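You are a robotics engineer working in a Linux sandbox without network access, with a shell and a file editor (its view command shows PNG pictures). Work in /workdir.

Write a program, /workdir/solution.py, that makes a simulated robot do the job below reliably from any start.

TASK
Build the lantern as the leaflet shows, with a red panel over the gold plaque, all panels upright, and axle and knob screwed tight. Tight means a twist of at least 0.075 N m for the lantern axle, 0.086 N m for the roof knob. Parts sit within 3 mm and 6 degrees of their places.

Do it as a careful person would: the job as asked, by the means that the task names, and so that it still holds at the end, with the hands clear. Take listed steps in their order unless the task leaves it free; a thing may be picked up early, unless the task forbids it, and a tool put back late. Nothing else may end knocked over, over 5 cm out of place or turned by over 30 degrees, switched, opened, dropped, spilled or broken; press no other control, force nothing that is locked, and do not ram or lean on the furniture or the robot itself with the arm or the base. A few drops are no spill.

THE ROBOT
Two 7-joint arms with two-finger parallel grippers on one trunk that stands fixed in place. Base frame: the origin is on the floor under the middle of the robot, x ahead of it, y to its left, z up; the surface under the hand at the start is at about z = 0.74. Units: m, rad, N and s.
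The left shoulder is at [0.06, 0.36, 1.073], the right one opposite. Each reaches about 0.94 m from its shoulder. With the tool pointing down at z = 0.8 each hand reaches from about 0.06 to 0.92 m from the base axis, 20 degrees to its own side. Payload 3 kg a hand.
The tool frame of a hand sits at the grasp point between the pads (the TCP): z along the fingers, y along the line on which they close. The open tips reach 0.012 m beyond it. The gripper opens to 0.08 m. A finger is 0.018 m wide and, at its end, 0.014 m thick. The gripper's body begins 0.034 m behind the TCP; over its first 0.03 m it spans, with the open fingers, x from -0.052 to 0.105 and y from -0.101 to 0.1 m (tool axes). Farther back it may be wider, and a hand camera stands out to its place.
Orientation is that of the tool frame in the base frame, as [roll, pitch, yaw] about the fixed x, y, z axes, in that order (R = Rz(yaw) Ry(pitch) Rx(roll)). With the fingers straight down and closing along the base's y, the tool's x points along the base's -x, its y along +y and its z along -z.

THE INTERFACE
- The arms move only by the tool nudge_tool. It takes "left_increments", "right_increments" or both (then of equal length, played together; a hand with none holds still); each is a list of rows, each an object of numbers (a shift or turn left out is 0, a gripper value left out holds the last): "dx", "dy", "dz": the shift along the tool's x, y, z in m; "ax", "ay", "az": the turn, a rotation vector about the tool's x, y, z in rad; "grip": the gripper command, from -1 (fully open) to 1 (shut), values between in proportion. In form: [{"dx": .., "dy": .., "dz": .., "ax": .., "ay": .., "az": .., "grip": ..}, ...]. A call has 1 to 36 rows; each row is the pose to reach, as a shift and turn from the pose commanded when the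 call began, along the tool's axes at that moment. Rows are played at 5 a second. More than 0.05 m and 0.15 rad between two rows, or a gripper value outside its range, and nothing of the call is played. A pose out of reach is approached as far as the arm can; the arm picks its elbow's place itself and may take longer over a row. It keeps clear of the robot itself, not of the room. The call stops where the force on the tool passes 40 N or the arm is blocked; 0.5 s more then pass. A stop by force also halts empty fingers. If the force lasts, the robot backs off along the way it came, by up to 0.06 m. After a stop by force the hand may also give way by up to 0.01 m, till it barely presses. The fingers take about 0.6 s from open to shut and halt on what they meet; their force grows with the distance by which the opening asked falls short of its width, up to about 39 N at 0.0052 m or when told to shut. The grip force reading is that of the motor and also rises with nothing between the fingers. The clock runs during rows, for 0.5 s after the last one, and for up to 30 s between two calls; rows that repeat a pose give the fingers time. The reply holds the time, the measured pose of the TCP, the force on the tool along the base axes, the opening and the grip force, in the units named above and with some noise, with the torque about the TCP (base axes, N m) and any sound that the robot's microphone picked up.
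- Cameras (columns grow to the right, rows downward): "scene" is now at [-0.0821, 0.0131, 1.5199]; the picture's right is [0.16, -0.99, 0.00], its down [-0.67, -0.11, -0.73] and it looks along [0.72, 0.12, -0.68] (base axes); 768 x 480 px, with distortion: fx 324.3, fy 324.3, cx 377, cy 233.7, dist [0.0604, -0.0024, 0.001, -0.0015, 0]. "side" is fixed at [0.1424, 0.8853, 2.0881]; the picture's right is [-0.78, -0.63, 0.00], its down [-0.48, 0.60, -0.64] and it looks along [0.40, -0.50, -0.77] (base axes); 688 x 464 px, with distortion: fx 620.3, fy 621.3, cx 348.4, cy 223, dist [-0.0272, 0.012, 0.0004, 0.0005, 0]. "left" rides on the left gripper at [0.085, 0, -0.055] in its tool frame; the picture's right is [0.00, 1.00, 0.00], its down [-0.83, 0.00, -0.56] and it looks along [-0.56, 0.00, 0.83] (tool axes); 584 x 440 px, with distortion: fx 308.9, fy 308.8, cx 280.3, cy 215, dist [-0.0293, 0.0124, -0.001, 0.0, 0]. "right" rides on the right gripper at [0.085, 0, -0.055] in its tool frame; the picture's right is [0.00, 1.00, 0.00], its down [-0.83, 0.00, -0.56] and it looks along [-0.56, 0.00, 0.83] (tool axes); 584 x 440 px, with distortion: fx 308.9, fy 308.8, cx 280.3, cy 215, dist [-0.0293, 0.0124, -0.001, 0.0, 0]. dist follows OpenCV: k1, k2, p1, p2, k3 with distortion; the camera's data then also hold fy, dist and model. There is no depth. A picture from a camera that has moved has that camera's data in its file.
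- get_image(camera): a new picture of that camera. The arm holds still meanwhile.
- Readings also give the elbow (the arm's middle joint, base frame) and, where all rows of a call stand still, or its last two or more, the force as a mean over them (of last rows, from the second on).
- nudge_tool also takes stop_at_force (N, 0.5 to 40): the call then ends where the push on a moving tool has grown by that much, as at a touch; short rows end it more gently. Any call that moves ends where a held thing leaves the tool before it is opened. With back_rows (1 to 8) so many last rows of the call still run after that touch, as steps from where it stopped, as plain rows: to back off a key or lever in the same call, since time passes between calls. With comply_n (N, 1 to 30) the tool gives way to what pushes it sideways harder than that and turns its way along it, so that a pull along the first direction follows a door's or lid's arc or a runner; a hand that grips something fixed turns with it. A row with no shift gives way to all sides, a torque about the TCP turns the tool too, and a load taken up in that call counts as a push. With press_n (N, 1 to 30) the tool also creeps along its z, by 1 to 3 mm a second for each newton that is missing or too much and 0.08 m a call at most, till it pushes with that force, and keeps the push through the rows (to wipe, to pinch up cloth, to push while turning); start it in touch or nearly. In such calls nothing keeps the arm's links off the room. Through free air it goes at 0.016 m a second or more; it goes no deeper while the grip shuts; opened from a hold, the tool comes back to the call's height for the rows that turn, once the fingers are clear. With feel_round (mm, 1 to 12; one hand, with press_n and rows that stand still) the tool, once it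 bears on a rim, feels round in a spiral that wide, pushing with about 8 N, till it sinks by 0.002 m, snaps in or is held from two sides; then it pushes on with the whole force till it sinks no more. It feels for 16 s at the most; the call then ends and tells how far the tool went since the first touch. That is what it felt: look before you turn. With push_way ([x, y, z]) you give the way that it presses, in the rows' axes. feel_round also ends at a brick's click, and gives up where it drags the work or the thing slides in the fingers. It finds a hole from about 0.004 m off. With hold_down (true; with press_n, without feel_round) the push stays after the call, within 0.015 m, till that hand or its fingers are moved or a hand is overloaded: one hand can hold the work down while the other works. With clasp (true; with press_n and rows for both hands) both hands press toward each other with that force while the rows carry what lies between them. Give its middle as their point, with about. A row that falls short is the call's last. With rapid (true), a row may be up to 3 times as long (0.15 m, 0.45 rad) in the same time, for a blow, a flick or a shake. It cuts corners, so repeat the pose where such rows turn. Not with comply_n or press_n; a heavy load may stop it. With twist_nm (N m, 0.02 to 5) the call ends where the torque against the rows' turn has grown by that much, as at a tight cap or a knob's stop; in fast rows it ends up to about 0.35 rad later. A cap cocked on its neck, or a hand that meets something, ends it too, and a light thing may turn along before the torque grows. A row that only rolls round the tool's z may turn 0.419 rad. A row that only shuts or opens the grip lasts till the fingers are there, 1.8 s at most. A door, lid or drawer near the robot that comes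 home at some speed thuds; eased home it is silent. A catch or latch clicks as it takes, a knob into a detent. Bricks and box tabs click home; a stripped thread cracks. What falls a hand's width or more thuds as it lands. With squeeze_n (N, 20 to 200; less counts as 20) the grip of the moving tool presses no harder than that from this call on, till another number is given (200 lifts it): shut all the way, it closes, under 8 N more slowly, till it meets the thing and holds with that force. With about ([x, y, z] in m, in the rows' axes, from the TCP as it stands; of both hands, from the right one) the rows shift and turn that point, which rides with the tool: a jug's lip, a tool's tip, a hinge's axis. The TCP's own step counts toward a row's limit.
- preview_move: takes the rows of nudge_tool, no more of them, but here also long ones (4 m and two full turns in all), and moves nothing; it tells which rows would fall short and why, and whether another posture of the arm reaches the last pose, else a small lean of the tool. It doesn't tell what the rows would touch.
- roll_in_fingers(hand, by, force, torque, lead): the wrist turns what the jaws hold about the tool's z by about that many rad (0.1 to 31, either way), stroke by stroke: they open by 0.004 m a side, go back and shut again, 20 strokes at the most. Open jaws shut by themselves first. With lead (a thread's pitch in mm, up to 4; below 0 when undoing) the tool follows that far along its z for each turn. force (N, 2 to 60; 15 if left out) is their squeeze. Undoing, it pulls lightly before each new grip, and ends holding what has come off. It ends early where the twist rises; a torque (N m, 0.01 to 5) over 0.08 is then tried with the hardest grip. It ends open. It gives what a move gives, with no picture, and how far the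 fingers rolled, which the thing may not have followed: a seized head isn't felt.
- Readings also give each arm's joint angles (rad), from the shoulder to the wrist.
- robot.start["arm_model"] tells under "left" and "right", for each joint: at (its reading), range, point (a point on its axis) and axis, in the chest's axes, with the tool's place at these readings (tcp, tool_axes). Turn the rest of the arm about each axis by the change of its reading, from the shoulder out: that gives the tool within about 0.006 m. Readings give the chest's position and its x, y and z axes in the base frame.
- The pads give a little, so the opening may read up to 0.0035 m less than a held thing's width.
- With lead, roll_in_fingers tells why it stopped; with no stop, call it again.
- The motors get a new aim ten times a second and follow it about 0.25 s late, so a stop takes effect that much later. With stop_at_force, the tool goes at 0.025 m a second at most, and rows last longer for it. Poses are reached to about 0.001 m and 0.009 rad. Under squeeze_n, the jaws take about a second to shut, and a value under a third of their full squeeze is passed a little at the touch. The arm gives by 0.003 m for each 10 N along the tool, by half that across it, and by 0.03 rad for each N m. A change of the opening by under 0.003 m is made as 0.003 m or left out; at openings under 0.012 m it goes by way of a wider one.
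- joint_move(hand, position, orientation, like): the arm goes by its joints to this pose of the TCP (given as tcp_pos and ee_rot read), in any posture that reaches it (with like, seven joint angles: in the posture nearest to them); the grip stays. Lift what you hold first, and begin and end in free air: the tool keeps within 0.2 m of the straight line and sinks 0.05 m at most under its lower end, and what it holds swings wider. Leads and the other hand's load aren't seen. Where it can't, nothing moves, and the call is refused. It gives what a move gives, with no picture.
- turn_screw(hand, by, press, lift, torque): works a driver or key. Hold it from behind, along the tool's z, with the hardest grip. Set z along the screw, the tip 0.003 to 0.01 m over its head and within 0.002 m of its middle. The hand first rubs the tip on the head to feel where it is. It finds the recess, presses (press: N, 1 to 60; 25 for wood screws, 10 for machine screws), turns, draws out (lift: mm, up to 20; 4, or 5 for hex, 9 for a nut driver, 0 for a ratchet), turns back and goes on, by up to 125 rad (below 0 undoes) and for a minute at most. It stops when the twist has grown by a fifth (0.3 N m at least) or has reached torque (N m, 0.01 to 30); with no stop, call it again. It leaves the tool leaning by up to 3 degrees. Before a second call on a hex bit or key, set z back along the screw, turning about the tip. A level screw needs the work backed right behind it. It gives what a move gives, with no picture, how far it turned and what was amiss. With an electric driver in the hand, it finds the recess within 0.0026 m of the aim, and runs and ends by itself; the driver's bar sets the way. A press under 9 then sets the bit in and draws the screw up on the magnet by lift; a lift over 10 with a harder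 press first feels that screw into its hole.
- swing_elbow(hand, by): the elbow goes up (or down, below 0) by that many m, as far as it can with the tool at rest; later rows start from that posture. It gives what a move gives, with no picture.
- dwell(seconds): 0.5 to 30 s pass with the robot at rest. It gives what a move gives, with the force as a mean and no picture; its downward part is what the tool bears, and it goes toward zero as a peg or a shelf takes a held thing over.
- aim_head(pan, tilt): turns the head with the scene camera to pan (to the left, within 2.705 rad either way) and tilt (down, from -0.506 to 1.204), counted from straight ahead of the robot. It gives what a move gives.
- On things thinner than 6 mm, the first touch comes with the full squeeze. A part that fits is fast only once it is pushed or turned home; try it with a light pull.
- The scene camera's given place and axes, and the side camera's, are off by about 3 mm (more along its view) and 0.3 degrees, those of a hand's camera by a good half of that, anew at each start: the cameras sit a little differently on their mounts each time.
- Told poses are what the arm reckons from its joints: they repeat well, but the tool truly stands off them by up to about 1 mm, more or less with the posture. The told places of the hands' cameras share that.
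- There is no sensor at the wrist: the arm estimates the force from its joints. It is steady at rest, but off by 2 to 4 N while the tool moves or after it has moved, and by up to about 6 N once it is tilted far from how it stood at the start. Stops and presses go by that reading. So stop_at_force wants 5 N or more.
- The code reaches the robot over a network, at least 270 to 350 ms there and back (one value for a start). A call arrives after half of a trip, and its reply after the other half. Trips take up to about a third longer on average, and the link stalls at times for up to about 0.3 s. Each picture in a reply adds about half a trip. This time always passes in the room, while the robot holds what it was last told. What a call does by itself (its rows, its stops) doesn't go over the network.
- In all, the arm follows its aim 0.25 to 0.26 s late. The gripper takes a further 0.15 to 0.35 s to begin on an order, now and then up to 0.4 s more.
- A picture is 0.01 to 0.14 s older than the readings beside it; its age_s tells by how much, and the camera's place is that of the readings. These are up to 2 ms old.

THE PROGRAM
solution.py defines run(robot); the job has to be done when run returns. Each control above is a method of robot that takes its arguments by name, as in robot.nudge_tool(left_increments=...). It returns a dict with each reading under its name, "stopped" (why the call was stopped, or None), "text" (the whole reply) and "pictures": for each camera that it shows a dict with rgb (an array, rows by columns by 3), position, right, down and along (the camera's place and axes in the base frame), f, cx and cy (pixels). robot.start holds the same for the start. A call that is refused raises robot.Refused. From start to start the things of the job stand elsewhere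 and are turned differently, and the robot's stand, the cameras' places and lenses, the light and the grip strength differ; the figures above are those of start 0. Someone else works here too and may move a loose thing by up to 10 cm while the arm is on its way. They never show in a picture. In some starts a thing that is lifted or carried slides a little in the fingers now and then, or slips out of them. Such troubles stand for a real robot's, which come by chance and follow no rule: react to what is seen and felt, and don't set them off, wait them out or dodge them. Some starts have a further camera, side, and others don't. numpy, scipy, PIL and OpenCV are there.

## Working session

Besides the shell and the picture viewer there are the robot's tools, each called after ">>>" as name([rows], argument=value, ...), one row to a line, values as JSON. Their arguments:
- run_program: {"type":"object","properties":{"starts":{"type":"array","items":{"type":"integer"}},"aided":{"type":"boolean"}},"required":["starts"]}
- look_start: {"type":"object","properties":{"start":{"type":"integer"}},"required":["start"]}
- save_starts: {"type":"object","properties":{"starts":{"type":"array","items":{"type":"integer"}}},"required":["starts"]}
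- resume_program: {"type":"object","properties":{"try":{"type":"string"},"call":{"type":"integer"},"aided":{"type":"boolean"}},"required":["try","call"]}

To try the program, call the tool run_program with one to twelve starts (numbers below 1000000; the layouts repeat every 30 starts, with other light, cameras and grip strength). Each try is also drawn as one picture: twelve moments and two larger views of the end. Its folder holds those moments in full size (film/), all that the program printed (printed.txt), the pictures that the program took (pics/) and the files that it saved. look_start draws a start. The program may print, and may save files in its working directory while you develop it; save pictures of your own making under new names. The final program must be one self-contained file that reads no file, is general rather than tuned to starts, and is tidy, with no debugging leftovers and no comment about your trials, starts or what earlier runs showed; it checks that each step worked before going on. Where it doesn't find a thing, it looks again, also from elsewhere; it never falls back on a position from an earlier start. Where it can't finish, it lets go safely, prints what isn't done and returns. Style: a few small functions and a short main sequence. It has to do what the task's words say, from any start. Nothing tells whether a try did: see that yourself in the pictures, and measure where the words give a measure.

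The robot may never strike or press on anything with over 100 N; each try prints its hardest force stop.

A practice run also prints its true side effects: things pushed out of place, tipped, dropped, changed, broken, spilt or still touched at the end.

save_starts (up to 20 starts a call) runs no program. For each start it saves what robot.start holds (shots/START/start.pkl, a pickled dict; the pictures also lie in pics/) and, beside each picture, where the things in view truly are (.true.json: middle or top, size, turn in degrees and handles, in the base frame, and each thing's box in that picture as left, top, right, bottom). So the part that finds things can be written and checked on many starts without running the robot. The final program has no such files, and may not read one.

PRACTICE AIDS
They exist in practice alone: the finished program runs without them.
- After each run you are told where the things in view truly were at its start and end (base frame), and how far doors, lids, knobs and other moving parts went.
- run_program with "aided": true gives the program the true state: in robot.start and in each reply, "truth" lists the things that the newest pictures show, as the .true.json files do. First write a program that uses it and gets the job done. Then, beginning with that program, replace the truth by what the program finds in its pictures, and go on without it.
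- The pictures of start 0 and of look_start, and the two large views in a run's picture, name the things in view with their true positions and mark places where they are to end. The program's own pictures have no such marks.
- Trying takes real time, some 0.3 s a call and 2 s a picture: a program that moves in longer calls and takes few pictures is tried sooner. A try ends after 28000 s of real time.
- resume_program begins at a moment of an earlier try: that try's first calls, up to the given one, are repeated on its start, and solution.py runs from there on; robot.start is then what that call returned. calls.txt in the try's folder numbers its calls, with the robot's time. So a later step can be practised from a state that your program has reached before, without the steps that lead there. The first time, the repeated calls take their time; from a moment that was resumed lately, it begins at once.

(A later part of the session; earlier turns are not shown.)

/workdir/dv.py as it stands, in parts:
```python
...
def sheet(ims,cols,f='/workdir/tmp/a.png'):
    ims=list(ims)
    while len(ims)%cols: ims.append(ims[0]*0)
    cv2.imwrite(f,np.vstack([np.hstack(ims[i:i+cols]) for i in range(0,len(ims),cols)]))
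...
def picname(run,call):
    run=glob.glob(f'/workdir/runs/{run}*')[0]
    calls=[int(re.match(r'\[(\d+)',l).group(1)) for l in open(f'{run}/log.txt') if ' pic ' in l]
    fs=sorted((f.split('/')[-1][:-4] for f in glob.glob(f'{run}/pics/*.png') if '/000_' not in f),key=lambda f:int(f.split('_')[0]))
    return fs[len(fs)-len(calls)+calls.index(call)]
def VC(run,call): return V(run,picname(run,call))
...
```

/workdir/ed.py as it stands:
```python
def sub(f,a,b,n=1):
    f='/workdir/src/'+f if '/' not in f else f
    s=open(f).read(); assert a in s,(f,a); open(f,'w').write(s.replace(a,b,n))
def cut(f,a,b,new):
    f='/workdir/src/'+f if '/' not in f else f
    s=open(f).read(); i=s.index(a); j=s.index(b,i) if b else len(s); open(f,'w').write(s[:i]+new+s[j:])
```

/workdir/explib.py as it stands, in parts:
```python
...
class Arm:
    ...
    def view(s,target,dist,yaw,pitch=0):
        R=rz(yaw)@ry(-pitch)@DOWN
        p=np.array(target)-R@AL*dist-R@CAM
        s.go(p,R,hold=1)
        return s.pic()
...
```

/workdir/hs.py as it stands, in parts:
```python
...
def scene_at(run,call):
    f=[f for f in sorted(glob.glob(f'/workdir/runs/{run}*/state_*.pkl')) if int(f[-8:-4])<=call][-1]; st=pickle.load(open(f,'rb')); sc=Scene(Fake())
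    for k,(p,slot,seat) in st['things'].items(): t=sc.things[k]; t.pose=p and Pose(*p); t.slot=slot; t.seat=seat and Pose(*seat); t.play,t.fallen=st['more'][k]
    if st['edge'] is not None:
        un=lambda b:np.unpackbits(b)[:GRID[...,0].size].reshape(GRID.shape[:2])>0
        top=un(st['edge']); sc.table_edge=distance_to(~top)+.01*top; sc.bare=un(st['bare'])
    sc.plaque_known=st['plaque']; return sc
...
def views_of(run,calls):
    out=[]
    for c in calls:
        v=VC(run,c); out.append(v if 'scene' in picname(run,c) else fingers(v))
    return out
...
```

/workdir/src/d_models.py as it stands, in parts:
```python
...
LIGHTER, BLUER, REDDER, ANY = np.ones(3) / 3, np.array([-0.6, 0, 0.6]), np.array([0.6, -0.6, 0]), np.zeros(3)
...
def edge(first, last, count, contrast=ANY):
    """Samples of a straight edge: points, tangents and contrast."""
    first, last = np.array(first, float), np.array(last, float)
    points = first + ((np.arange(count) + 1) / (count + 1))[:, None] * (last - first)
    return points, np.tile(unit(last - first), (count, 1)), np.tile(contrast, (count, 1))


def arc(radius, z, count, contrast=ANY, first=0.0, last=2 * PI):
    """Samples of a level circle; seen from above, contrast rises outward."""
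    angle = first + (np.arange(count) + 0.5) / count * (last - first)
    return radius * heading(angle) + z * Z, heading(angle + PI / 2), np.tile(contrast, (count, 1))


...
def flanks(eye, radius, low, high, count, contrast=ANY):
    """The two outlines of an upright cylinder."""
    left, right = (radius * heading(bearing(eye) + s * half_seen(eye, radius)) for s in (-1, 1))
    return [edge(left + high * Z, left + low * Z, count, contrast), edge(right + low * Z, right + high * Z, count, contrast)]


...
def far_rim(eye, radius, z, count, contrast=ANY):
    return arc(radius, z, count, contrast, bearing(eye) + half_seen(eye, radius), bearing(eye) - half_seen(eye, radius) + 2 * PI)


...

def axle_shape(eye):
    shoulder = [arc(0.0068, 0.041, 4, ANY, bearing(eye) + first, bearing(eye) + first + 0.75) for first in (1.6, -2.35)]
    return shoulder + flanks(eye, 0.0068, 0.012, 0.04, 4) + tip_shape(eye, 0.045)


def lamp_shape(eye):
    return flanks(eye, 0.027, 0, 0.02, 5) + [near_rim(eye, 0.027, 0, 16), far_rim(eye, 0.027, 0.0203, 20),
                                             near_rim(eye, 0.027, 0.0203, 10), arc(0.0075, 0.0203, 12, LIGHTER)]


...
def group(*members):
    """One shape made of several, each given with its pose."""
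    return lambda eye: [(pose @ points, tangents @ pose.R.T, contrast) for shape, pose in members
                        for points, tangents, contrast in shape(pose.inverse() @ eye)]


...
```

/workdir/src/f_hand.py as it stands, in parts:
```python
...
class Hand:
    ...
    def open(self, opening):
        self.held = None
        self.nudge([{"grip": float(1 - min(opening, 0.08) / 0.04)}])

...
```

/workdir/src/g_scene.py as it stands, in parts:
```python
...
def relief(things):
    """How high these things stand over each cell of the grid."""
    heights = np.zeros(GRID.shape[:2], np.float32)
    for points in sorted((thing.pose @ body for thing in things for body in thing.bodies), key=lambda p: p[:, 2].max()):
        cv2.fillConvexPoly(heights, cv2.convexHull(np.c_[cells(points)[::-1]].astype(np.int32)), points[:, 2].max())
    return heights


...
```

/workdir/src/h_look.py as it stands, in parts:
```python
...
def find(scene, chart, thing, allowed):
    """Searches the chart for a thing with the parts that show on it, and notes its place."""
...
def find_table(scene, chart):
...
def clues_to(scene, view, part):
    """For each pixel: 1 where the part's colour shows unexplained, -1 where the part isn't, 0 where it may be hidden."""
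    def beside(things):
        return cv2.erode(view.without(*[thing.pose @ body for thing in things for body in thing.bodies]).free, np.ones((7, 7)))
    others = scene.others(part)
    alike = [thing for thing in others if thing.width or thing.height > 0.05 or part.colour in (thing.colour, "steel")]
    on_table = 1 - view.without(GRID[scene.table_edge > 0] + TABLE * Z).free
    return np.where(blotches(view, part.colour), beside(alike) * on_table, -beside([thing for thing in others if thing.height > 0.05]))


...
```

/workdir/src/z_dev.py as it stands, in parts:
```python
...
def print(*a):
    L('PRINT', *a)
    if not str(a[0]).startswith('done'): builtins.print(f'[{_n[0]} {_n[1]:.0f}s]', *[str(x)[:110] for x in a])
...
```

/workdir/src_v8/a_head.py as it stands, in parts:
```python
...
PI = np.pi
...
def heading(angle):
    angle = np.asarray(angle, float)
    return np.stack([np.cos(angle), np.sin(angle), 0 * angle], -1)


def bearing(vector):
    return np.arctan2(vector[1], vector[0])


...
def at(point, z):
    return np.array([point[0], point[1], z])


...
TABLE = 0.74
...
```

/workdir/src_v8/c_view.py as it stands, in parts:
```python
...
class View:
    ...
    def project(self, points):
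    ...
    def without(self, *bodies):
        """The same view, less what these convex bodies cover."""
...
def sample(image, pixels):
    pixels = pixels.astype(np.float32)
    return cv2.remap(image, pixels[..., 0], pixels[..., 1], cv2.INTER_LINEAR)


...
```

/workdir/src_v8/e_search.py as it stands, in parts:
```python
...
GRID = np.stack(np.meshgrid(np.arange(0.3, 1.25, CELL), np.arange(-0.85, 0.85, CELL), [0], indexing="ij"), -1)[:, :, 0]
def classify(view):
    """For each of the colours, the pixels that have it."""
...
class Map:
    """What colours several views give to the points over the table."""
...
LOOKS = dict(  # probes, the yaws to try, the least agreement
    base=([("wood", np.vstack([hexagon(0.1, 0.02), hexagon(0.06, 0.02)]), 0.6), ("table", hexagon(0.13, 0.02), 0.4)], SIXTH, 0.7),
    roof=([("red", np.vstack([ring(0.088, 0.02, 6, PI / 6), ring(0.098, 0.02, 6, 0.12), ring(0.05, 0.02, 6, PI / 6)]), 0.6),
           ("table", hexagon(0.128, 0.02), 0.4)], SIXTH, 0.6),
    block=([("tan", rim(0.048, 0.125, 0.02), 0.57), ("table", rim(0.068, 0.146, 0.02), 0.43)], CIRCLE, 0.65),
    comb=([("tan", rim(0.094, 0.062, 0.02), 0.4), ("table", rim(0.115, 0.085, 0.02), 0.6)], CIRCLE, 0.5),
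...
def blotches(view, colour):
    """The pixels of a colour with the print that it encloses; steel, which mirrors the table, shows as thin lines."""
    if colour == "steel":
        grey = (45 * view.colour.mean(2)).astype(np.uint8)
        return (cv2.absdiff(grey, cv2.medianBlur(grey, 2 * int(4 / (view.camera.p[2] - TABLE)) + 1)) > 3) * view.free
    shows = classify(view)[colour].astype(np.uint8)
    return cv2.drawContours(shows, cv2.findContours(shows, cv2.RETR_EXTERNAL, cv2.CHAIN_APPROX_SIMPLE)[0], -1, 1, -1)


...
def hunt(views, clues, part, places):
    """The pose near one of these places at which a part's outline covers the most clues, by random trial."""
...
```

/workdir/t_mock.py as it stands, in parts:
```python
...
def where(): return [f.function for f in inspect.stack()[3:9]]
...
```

View /workdir/tmp/a.png

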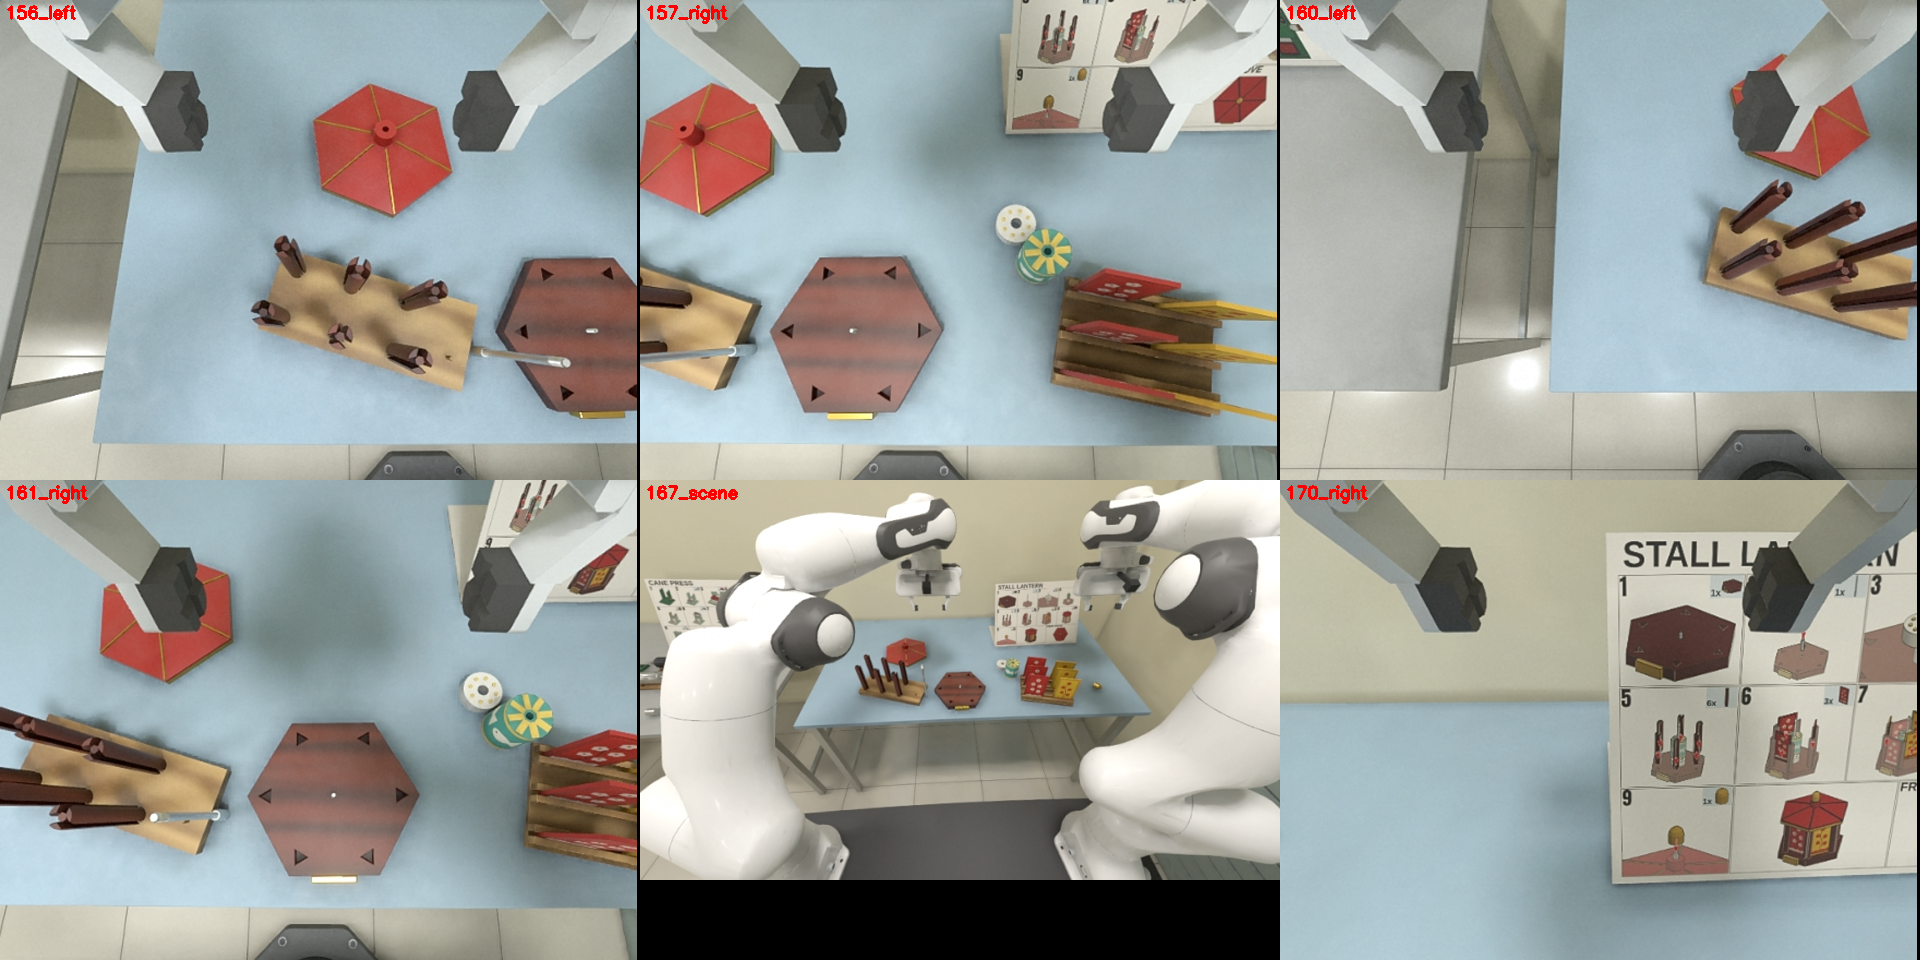

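```bash
cd /workdir && cat > t22.py <<'E'
from hs import *
import re
def far_cases():
    for run in ('031_start91','031_start98','031_start107','031_start117'):
        pics=[];found={}
        for l in open(f'runs/{run}/log.txt'):
            m=re.match(r'\[(\d+) \d+s\] (.*)',l)
            if not m: continue
            c,t=int(m.group(1)),m.group(2)
            if t.startswith('pic'): pics.append(c)
            if t.startswith('> locate axle') and 'scene' in picname(run,pics[-1]): yield run,c,pics[-7:-1]
def scene_for(run,c,calls):
    sc=scene_at(run,c); views=views_of(run,calls); chart=Map(views+[VC(run,c)]); find_table(sc,chart); sc.things['axle'].fallen=True; found=[]
    for thing in map(sc.things.get,LOOKS):
        if find(sc,chart,thing,(sc.table_edge>0)&(relief(found)==0)): found.append(thing)
    return sc,views
def one(x):
    run,c,calls=x; sc,views=scene_for(run,c,calls); part=sc.things['axle']
    clues=[clues_to(sc,v,part) for v in views]
    votes=sum(sample(clue.clip(0),view.project(GRID+(TABLE+0.02)*Z)) for view,clue in zip(views,clues))
    votes=cv2.blur(votes,(3,3))*(sc.table_edge>0)
    P=hunt(views,clues,part,GRID[votes>=0.4*votes.max()])
    ims=[]
    for v,cl in list(zip(views,clues))[:2]:
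        im=v.rgb[:,:,::-1].copy()//2; im[cl>0]=(0,255,255); im[cl==0]//=3
        for q in v.project(P@np.array([z*Z for z in np.linspace(0,.1875,12)])): cv2.circle(im,tuple(q.astype(int).tolist()),2,(0,0,255),-1)
        ims.append(cv2.resize(im[::-1,::-1],(480,362),interpolation=cv2.INTER_AREA))
    return run,c,P@part.middle,P.R[:,2],ims
if __name__=='__main__':
    from multiprocessing import Pool
    C=list(far_cases()); print([(r[9:],c) for r,c,_ in C]); seen={}; C=[x for x in C if seen.setdefault(x[0],[]).append(1) or len(seen[x[0]])<=(1 if '117' not in x[0] else 5)]
    A=Pool(4).map(one,C)
    for r,c,p,a,_ in A: print(r,c,p.round(3),a.round(2))
    sheet([i for a in A for i in a[-1]],4)
E
time python t22.py
```

```text
[('91', 73), ('98', 65), ('98', 99), ('98', 133), ('98', 170), ('98', 204), ('98', 238), ('98', 268), ('107', 137), ('107', 159), ('107', 183), ('107', 209), ('107', 233), ('107', 257), ('107', 281), ('117', 132), ('117', 194), ('117', 228), ('117', 264), ('117', 300)]
031_start91 73 [ 0.856 -0.308  0.761] [-0.12 -0.99  0.06]
031_start98 65 [ 0.991 -0.04   0.822] [-0.45 -0.34  0.83]
031_start107 137 [0.636 0.188 0.834] [-0.    0.1   0.99]
031_start117 132 [0.587 0.174 0.834] [-0.01 -0.03  1.  ]
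031_start117 194 [0.389 0.183 0.829] [0.38 0.11 0.92]
031_start117 228 [0.575 0.405 0.847] [-0.04  0.12  0.99]
031_start117 264 [0.52  0.141 0.766] [-0.61  0.79 -0.02]
031_start117 300 [0.41  0.155 0.826] [0.25 0.41 0.88]
real	0m42.863s
user	1m23.815s
sys	0m0.860s
```

View /workdir/tmp/a.png

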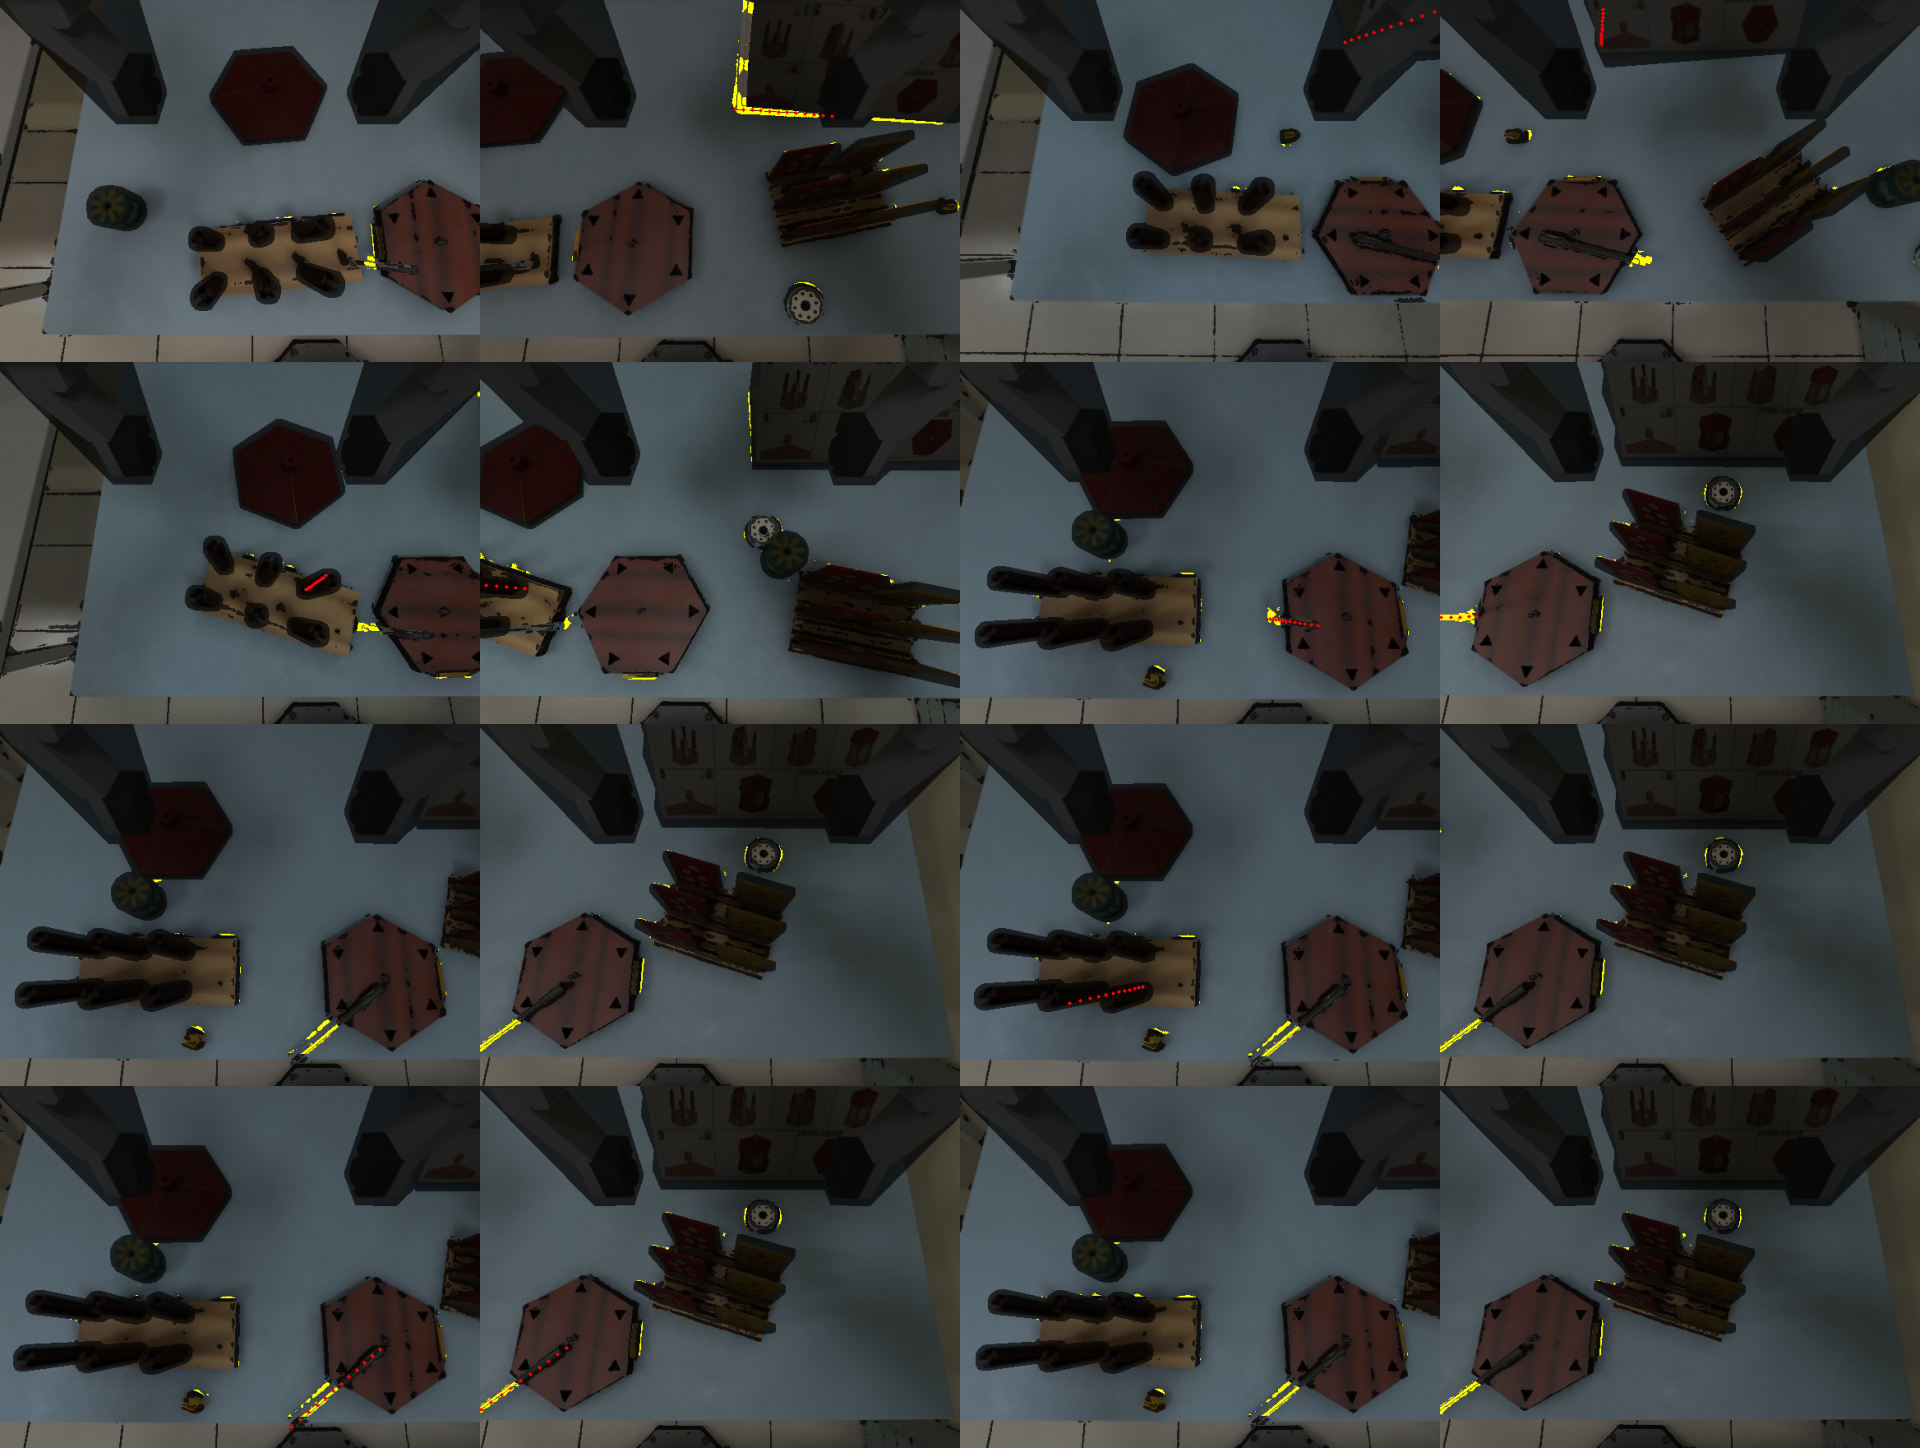

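```bash
cd /workdir && python - <<'E'
from ed import *
sub('e_search.py','''    if colour == "steel":
        grey = (45 * view.colour.mean(2)).astype(np.uint8)
        return (cv2.absdiff(grey, cv2.medianBlur(grey, 2 * int(4 / (view.camera.p[2] - TABLE)) + 1)) > 3) * view.free
    shows = classify(view)[colour].astype(np.uint8)
''','''    classes = classify(view)
    if colour == "steel":
        grey = (45 * view.colour.mean(2)).astype(np.uint8)
        thin = cv2.absdiff(grey, cv2.medianBlur(grey, 2 * int(4 / (view.camera.p[2] - TABLE)) + 1)) > 3
        return thin * view.free * (sum(classes[name] for name in ("wood", "tan", "gold")) == 0)
    shows = classes[colour].astype(np.uint8)
''')
sub('h_look.py','''    def beside(things):
        return cv2.erode(view.without(*[thing.pose @ body for thing in things for body in thing.bodies]).free, np.ones((7, 7)))
    others = scene.others(part)
    alike = [thing for thing in others if thing.width or thing.height > 0.05 or part.colour in (thing.colour, "steel")]
    on_table = 1 - view.without(GRID[scene.table_edge > 0] + TABLE * Z).free
    return np.where(blotches(view, part.colour), beside(alike) * on_table, -beside([thing for thing in others if thing.height > 0.05]))
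''','''    def beside(things, pixels=7):
        return cv2.erode(view.without(*[thing.pose @ body for thing in things for body in thing.bodies]).free, np.ones((pixels, pixels)))
    others = scene.others(part)
    alike = [thing for thing in others if thing.width or part.colour == thing.colour]
    on_table = 1 - view.without(GRID[scene.table_edge > 0] + TABLE * Z).free
    unexplained = beside(alike) * beside([thing for thing in others if not thing.shape], 45) * on_table
    return np.where(blotches(view, part.colour), unexplained, -beside([thing for thing in others if thing.height > 0.05]))
''')
cut('d_models.py','def axle_shape','def lamp_shape','''def axle_shape(eye):
    shoulder = [arc(0.0068, 0.041, 6, ANY, bearing(eye) + first, bearing(eye) + first + 0.75) for first in (1.6, -2.35)]
    chamfer = [edge(at(0.0028 * side, 0.1875), at(0.0036 * side, 0.184), 4) for side in heading(bearing(eye) + np.array([PI, -PI]) / 2)]
    return shoulder + chamfer + flanks(eye, 0.0068, 0.012, 0.04, 4) + flanks(eye, 0.00375, 0.045, 0.185, 16) + [far_rim(eye, 0.0028, 0.1875, 14)]


''')
E
time python t22.py
```

```text
[('91', 73), ('98', 65), ('98', 99), ('98', 133), ('98', 170), ('98', 204), ('98', 238), ('98', 268), ('107', 137), ('107', 159), ('107', 183), ('107', 209), ('107', 233), ('107', 257), ('107', 281), ('117', 132), ('117', 194), ('117', 228), ('117', 264), ('117', 300)]
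031_start91 73 [0.558 0.198 0.834] [0.08 0.12 0.99]
031_start98 65 [ 0.595 -0.048  0.761] [0.21 0.97 0.14]
031_start107 137 [0.64  0.19  0.834] [-0.01  0.08  1.  ]
031_start117 132 [0.586 0.172 0.834] [-0.   -0.01  1.  ]
031_start117 194 [0.518 0.143 0.771] [-0.6   0.79 -0.1 ]
031_start117 228 [0.519 0.142 0.768] [-0.61  0.79 -0.1 ]
031_start117 264 [0.517 0.144 0.772] [-0.59  0.79 -0.14]
031_start117 300 [0.52  0.14  0.768] [-0.6   0.79 -0.08]
real	0m47.924s
user	1m32.864s
sys	0m0.719s
```

View /workdir/tmp/a.png

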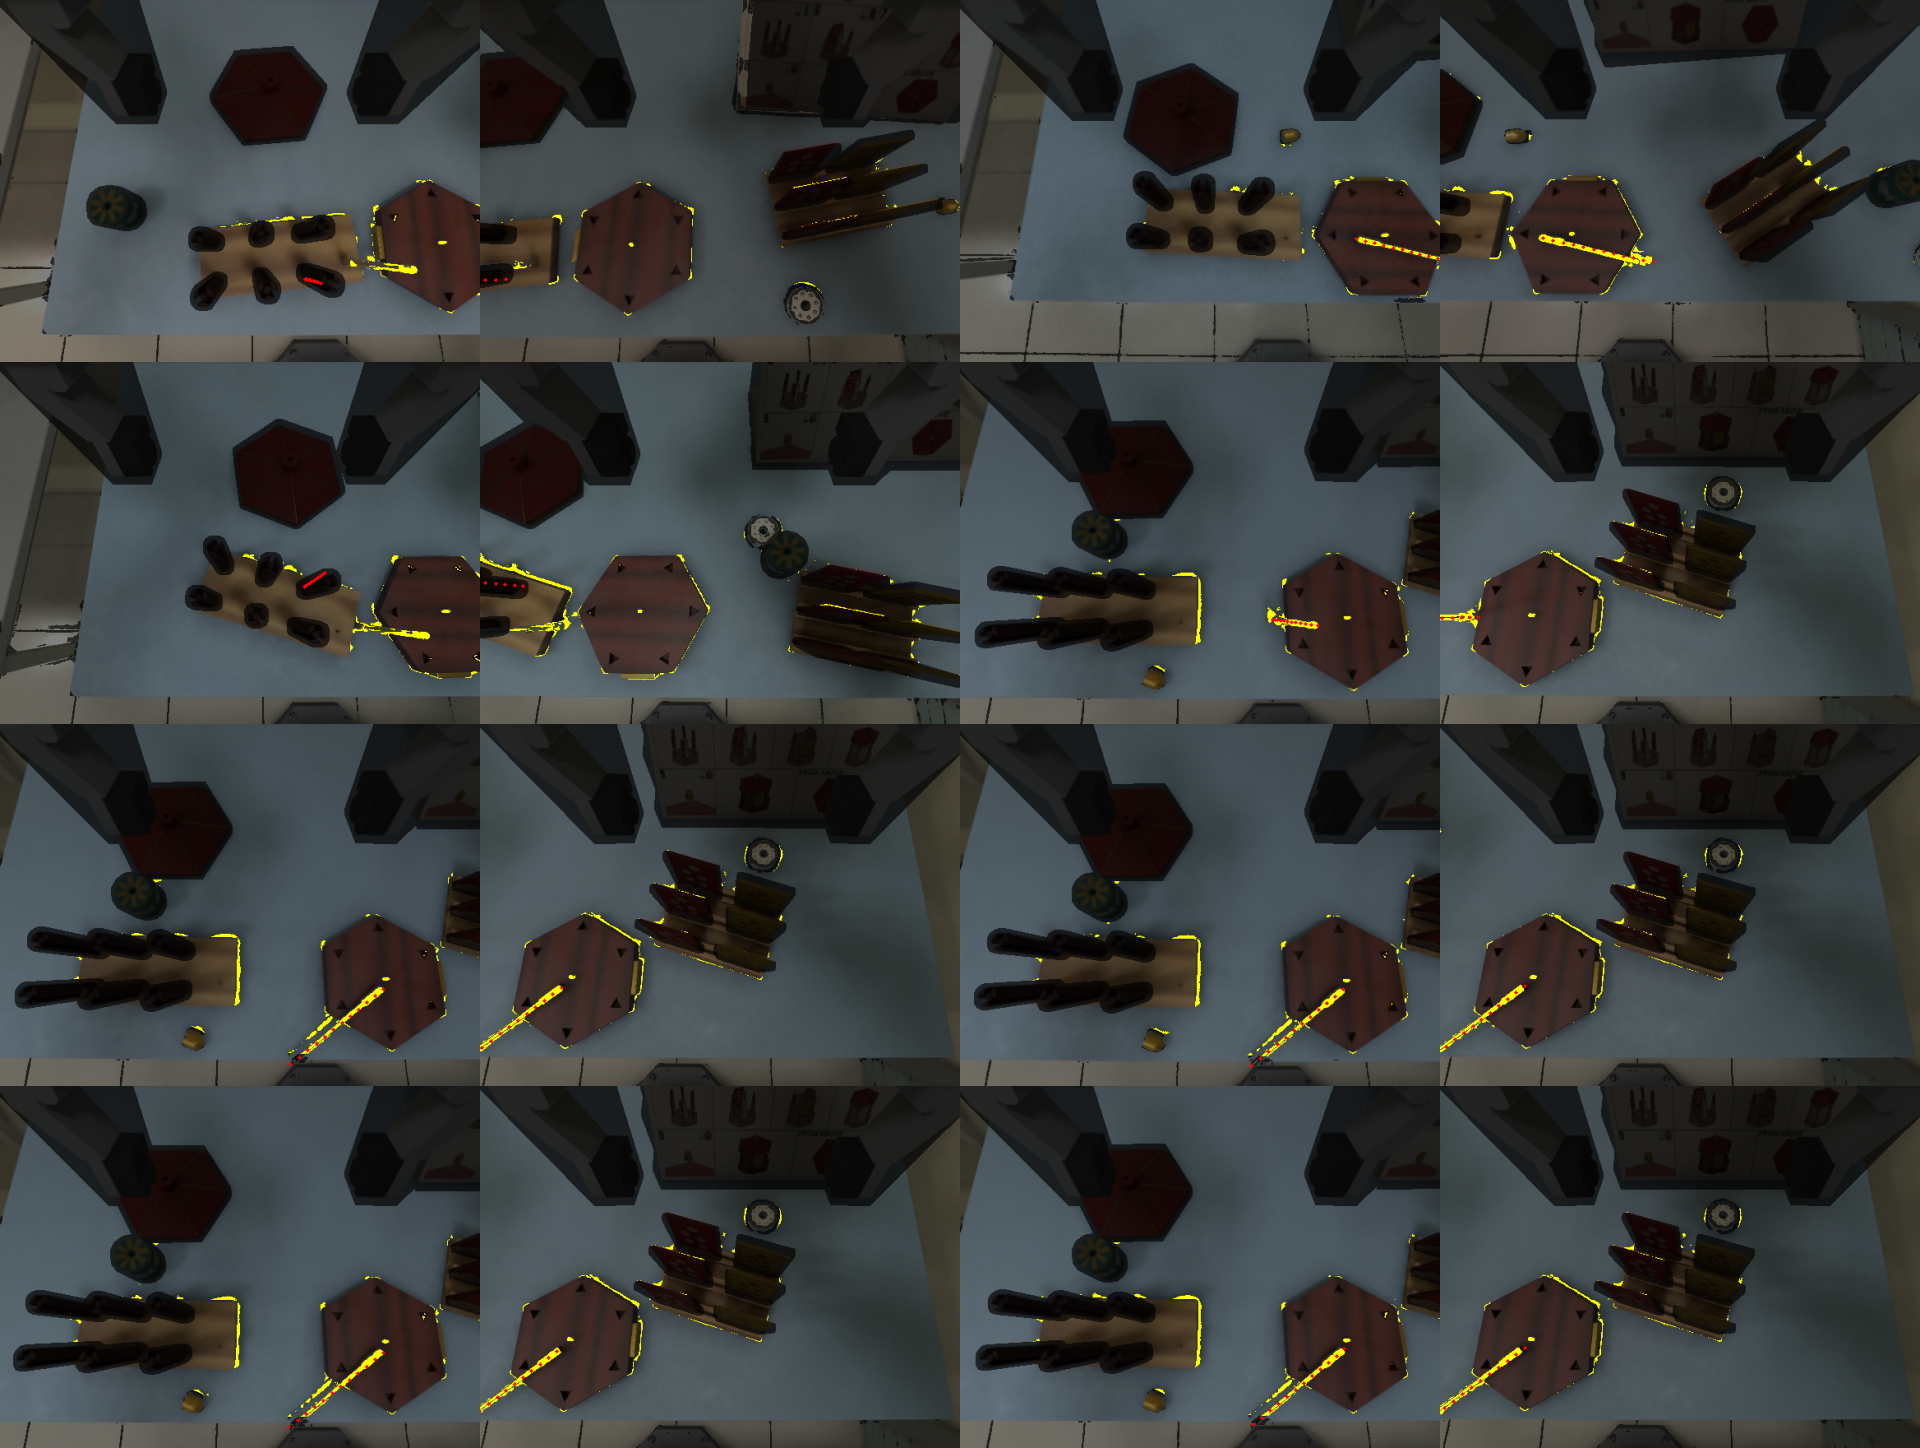

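```bash
cd /workdir && cat > t23.py <<'E'
from t22 import *
def one(x):
    run,c,calls=x; sc,views=scene_for(run,c,calls); part=sc.things['axle']; out=[]
    base=[clues_to(sc,v,part) for v in views]
    for neg,hid in ((1,0),(.5,0),(.3,0),(.5,.15),(1,.4)):
        clues=[np.where(b>0,b,np.where(b<0,-neg,-hid)).astype(np.float32) for b in base]
        votes=sum(sample(clue.clip(0),view.project(GRID+(TABLE+0.02)*Z)) for view,clue in zip(views,clues))
        votes=cv2.blur(votes,(3,3))*(sc.table_edge>0)
        P=hunt(views,clues,part,GRID[votes>=0.4*votes.max()]); out.append((P@part.middle).round(3))
    return run,c,out
from multiprocessing import Pool
C=[x for x in far_cases() if (x[0][9:],x[1]) in (('91',73),('98',65),('98',133),('107',137),('107',159),('107',183),('117',132),('117',194))]
for r in Pool(4).map(one,C): print(r[0][9:],r[1],*r[2])
E
time python t23.py;  W=200 ./l 031_start91 70 100 'hunt |located'
```

```text
91 73 [0.558 0.198 0.834] [0.563 0.188 0.834] [0.574 0.137 0.83 ] [ 0.737 -0.412  0.823] [ 0.84  -0.397  0.816]
98 65 [ 0.595 -0.048  0.761] [ 0.596 -0.042  0.761] [ 0.595 -0.047  0.766] [ 0.595 -0.046  0.764] [ 0.595 -0.048  0.761]
98 133 [ 0.596 -0.04   0.763] [ 0.595 -0.046  0.762] [ 0.595 -0.044  0.763] [ 0.596 -0.041  0.764] [ 0.596 -0.043  0.768]
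107 137 [0.64  0.19  0.834] [0.573 0.093 0.835] [0.573 0.092 0.835] [0.573 0.094 0.834] [0.573 0.092 0.834]
107 159 [0.633 0.188 0.834] [0.574 0.093 0.834] [0.573 0.092 0.834] [0.573 0.092 0.834] [0.574 0.093 0.834]
107 183 [0.636 0.189 0.834] [0.573 0.092 0.834] [0.573 0.091 0.834] [0.573 0.093 0.834] [0.573 0.091 0.835]
117 132 [0.586 0.172 0.834] [0.586 0.173 0.834] [0.586 0.173 0.834] [0.586 0.173 0.834] [0.586 0.173 0.834]
117 194 [0.518 0.143 0.771] [0.516 0.146 0.771] [0.518 0.143 0.771] [0.518 0.144 0.769] [0.519 0.142 0.769]
[73 171s] > hunt axle
[73 171s] hunt [.8537 -.3159 .7627] [-.04 -1 -.07]
[78 198s] > hunt axle
[78 198s] hunt [.8662 -.3492 .7463] [-.06 -1 -.02]
[86 220s] > hunt axle
[86 220s] hunt [.5779 .1217 .8503] [.01 .02 1]
[86 220s] located [.5792 .1232 .8527] [0 .01 1] axis [0 .01 1]
real	1m12.565s
user	2m20.777s
sys	0m0.664s
```

```bash
cd /workdir && python - <<'E'
from ed import *
sub('h_look.py','''    return np.where(blotches(view, part.colour), unexplained, -beside([thing for thing in others if thing.height > 0.05]))
''','''    in_sight = beside([thing for thing in others if thing.height > 0.05])
    return np.where(blotches(view, part.colour), unexplained, -in_sight * (0.3 if part.colour == "steel" else 1))
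''')
sub('h_look.py','"""For each pixel: 1 where the part\'s colour shows unexplained, -1 where the part isn\'t, 0 where it may be hidden."""','"""For each pixel: 1 where the part\'s colour shows unexplained, below 0 where it doesn\'t show, 0 where it may be hidden."""')
E
W=170 ./l 031_start117 190 400 'hunt \[|located|PRINT|fit_any_way \[|plan|see_held|> (take|hand|draw|lay)'; grep "pic " runs/031_start117/log.txt | awk '{print substr($1,2)}' | tr '\n' ' '
```

```text
[194 501s] hunt [.4282 .1901 .8582] [.26 .47 .85]
[202 529s] hunt [.5512 .1007 .75] [.61 -.79 0]
[202 529s] fit_any_way [.5523 .0989 .7539] [-.58 .82 .01] .3
[209 548s] hunt [.4886 .1823 .7568] [-.58 .8 -.13]
[209 548s] fit_any_way [.4871 .1875 .7549] [.59 -.79 .14] .35
[209 548s] PRINT trouble: the axle cant be found
[228 582s] hunt [.4156 .1587 .8351] [.2 .4 .89]
[236 611s] hunt [.551 .1003 .7517] [.61 -.79 .02]
[236 611s] fit_any_way [.5524 .0992 .7547] [-.58 .82 -.01] .29
[243 630s] hunt [.4643 .2046 .7604] [-.68 .72 -.16]
[243 630s] fit_any_way [.4111 .1596 .8341] [.25 .33 .91] .11
[243 630s] PRINT trouble: the axle cant be found
[249 644s] > lay_down left
[250 646s] > lay_down right
[264 669s] hunt [.5719 .399 .834] [.04 .08 1]
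[272 698s] hunt [.5472 .1075 .7572] [.63 -.78 .05]
[272 698s] fit_any_way [.5388 .1187 .7582] [.67 -.74 .02] .37
[279 716s] hunt [.5662 .397 .834] [.03 .08 1]
[279 716s] fit_any_way [.5587 .4013 .8376] [.08 .05 1] .37
[279 716s] located [.5388 .1187 .7582] [-1 .04 .02] axis [.67 -.74 .02]
[279 716s] plan axle left [0 0 .02] .0135 twists -.43 -.43 stretch .390 .390 cost .3 .3 lean .04 [.4762 .1884 .7565] .3s
[279 716s] > take axle left
[281 726s] PRINT trouble: the axle isnt seen where it was
[300 760s] hunt [.4255 .1563 .8502] [.28 .23 .93]
[308 789s] hunt [.4344 .2102 .8306] [-.33 -.07 .94]
[308 789s] fit_any_way [.4344 .2118 .8248] [-.33 -.08 .94] .26
[315 808s] hunt [.5185 .141 .763] [-.58 .81 -.09]
[315 808s] fit_any_way [.5187 .144 .7647] [-.6 .79 -.09] .52
[315 808s] located [.5187 .144 .7647] [-.19 .98 -.09] axis [-.6 .79 -.09]
[315 808s] plan axle right [-.0032 .0089 .02] .0135 twists 1.48 1.48 stretch .626 .626 cost 5.1 5.1 lean .19 [.575 .0696 .7735] .2s
[315 808s] > take axle right
[321 828s] > hand_over right
[324 839s] fit_any_way [.5988 -.0701 1.0812] [-.03 -.01 1] .59
[324 839s] > take axle left
[339 876s] fit see_held axle [.5904 .059 .791] d [-.9 .6 .4] [2 5 0] share .64
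[339 876s] fit see_held axle [.5918 .0581 .7961] d [.5 -.3 5.5] [0 2 1] share .73
[345 900s] fit see_held axle [.59 .0585 .7853] d [-.8 0 -.1] [0 4 0] share .87
[345 900s] fit see_held axle [.5895 .0586 .785] d [-1.3 .2 -.4] [2 9 1] share .85
[347 902s] fit see_held axle [.5919 .054 .7893] d [-.2 .1 -.7] [1 1 0] share .79
[347 902s] fit see_held axle [.5921 .0538 .7887] d [.1 -.1 -1.3] [0 0 0] share .79
[357 943s] fit see_held axle [.5991 .0593 .7833] d [.2 -.2 -2.4] [-1 -1 0] share .83
[357 943s] fit see_held axle [.5995 .059 .7832] d [.7 -.5 -2.5] [-2 -3 0] share .85
[359 944s] fit see_held axle [.6021 .0546 .7865] d [.4 -.3 -6] [-1 -2 0] share .77
[359 944s] fit see_held axle [.6041 .0535 .7863] d [2.3 -1.4 -6.2] [-6 -11 0] share .83
[367 971s] fit see_held axle [.603 .0547 .7662] d [-.1 -.2 -18.9] [-1 0 0] share .47
[367 971s] fit see_held axle [.6055 .053 .7659] d [2.4 -1.9 -19.2] [-8 -11 -4] share .61
[369 973s] fit see_held axle [.6025 .0575 .7525] d [-.1 -.5 -69.4] [0 0 0] share .10
[369 973s] fit see_held axle [.6025 .0574 .7524] d [0 -.5 -69.5] [0 0 -1] share .10
[369 973s] PRINT trouble: the axle isnt seen in the fingers
[381 1004s] fit see_held axle [.6007 .0569 .7516] d [-.4 0 -69.5] [0 0 0] share .11
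[381 1004s] fit see_held axle [.6008 .0568 .7515] d [-.3 -.1 -69.5] [0 0 -1] share .10
[381 1004s] PRINT trouble: the axle isnt seen in the fingers
[393 1033s] fit see_held axle [.6015 .0564 .7524] d [-.2 -.2 -69.4] [0 0 0] share .14
[393 1033s] fit see_held axle [.6015 .0564 .7508] d [-.2 -.2 -71] [0 0 -1] share .13
[393 1033s] PRINT trouble: the axle isnt seen in the fingers
[393 1033s] PRINT Stopped: no success in 8 tries. Not done: axle finding the plaque lamp drum
[393 1033s] > lay_down left
[395 1040s] fit see_held axle [.7356 .3007 .7226] d [0 -.4 -69.4] [0 0 0] share .09
[395 1040s] fit see_held axle [.7356 .3007 .7226] d [0 -.4 -69.4] [0 0 0] share .09
[399 1050s] > lay_down right
3 4 5 8 10 25 26 29 30 33 34 35 38 40 42 44 46 48 55 57 71 72 75 76 79 80 81 84 86 89 97 98 99 105 107 122 123 126 127 130 131 132 135 137 139 142 144 147 149 156 163 165 173 175 184 185 188 189 192 193 194 197 199 202 204 206 209 218 219 222 223 226 227 228 231 233 236 238 240 243 254 255 258 259 262 263 264 267 269 272 274 276 279 281 290 291 294 295 298 299 300 303 305 308 310 312 315 318 320 324 326 328 339 345 347 357 359 367 369 376 377 378 381 388 389 390 393 395 
```

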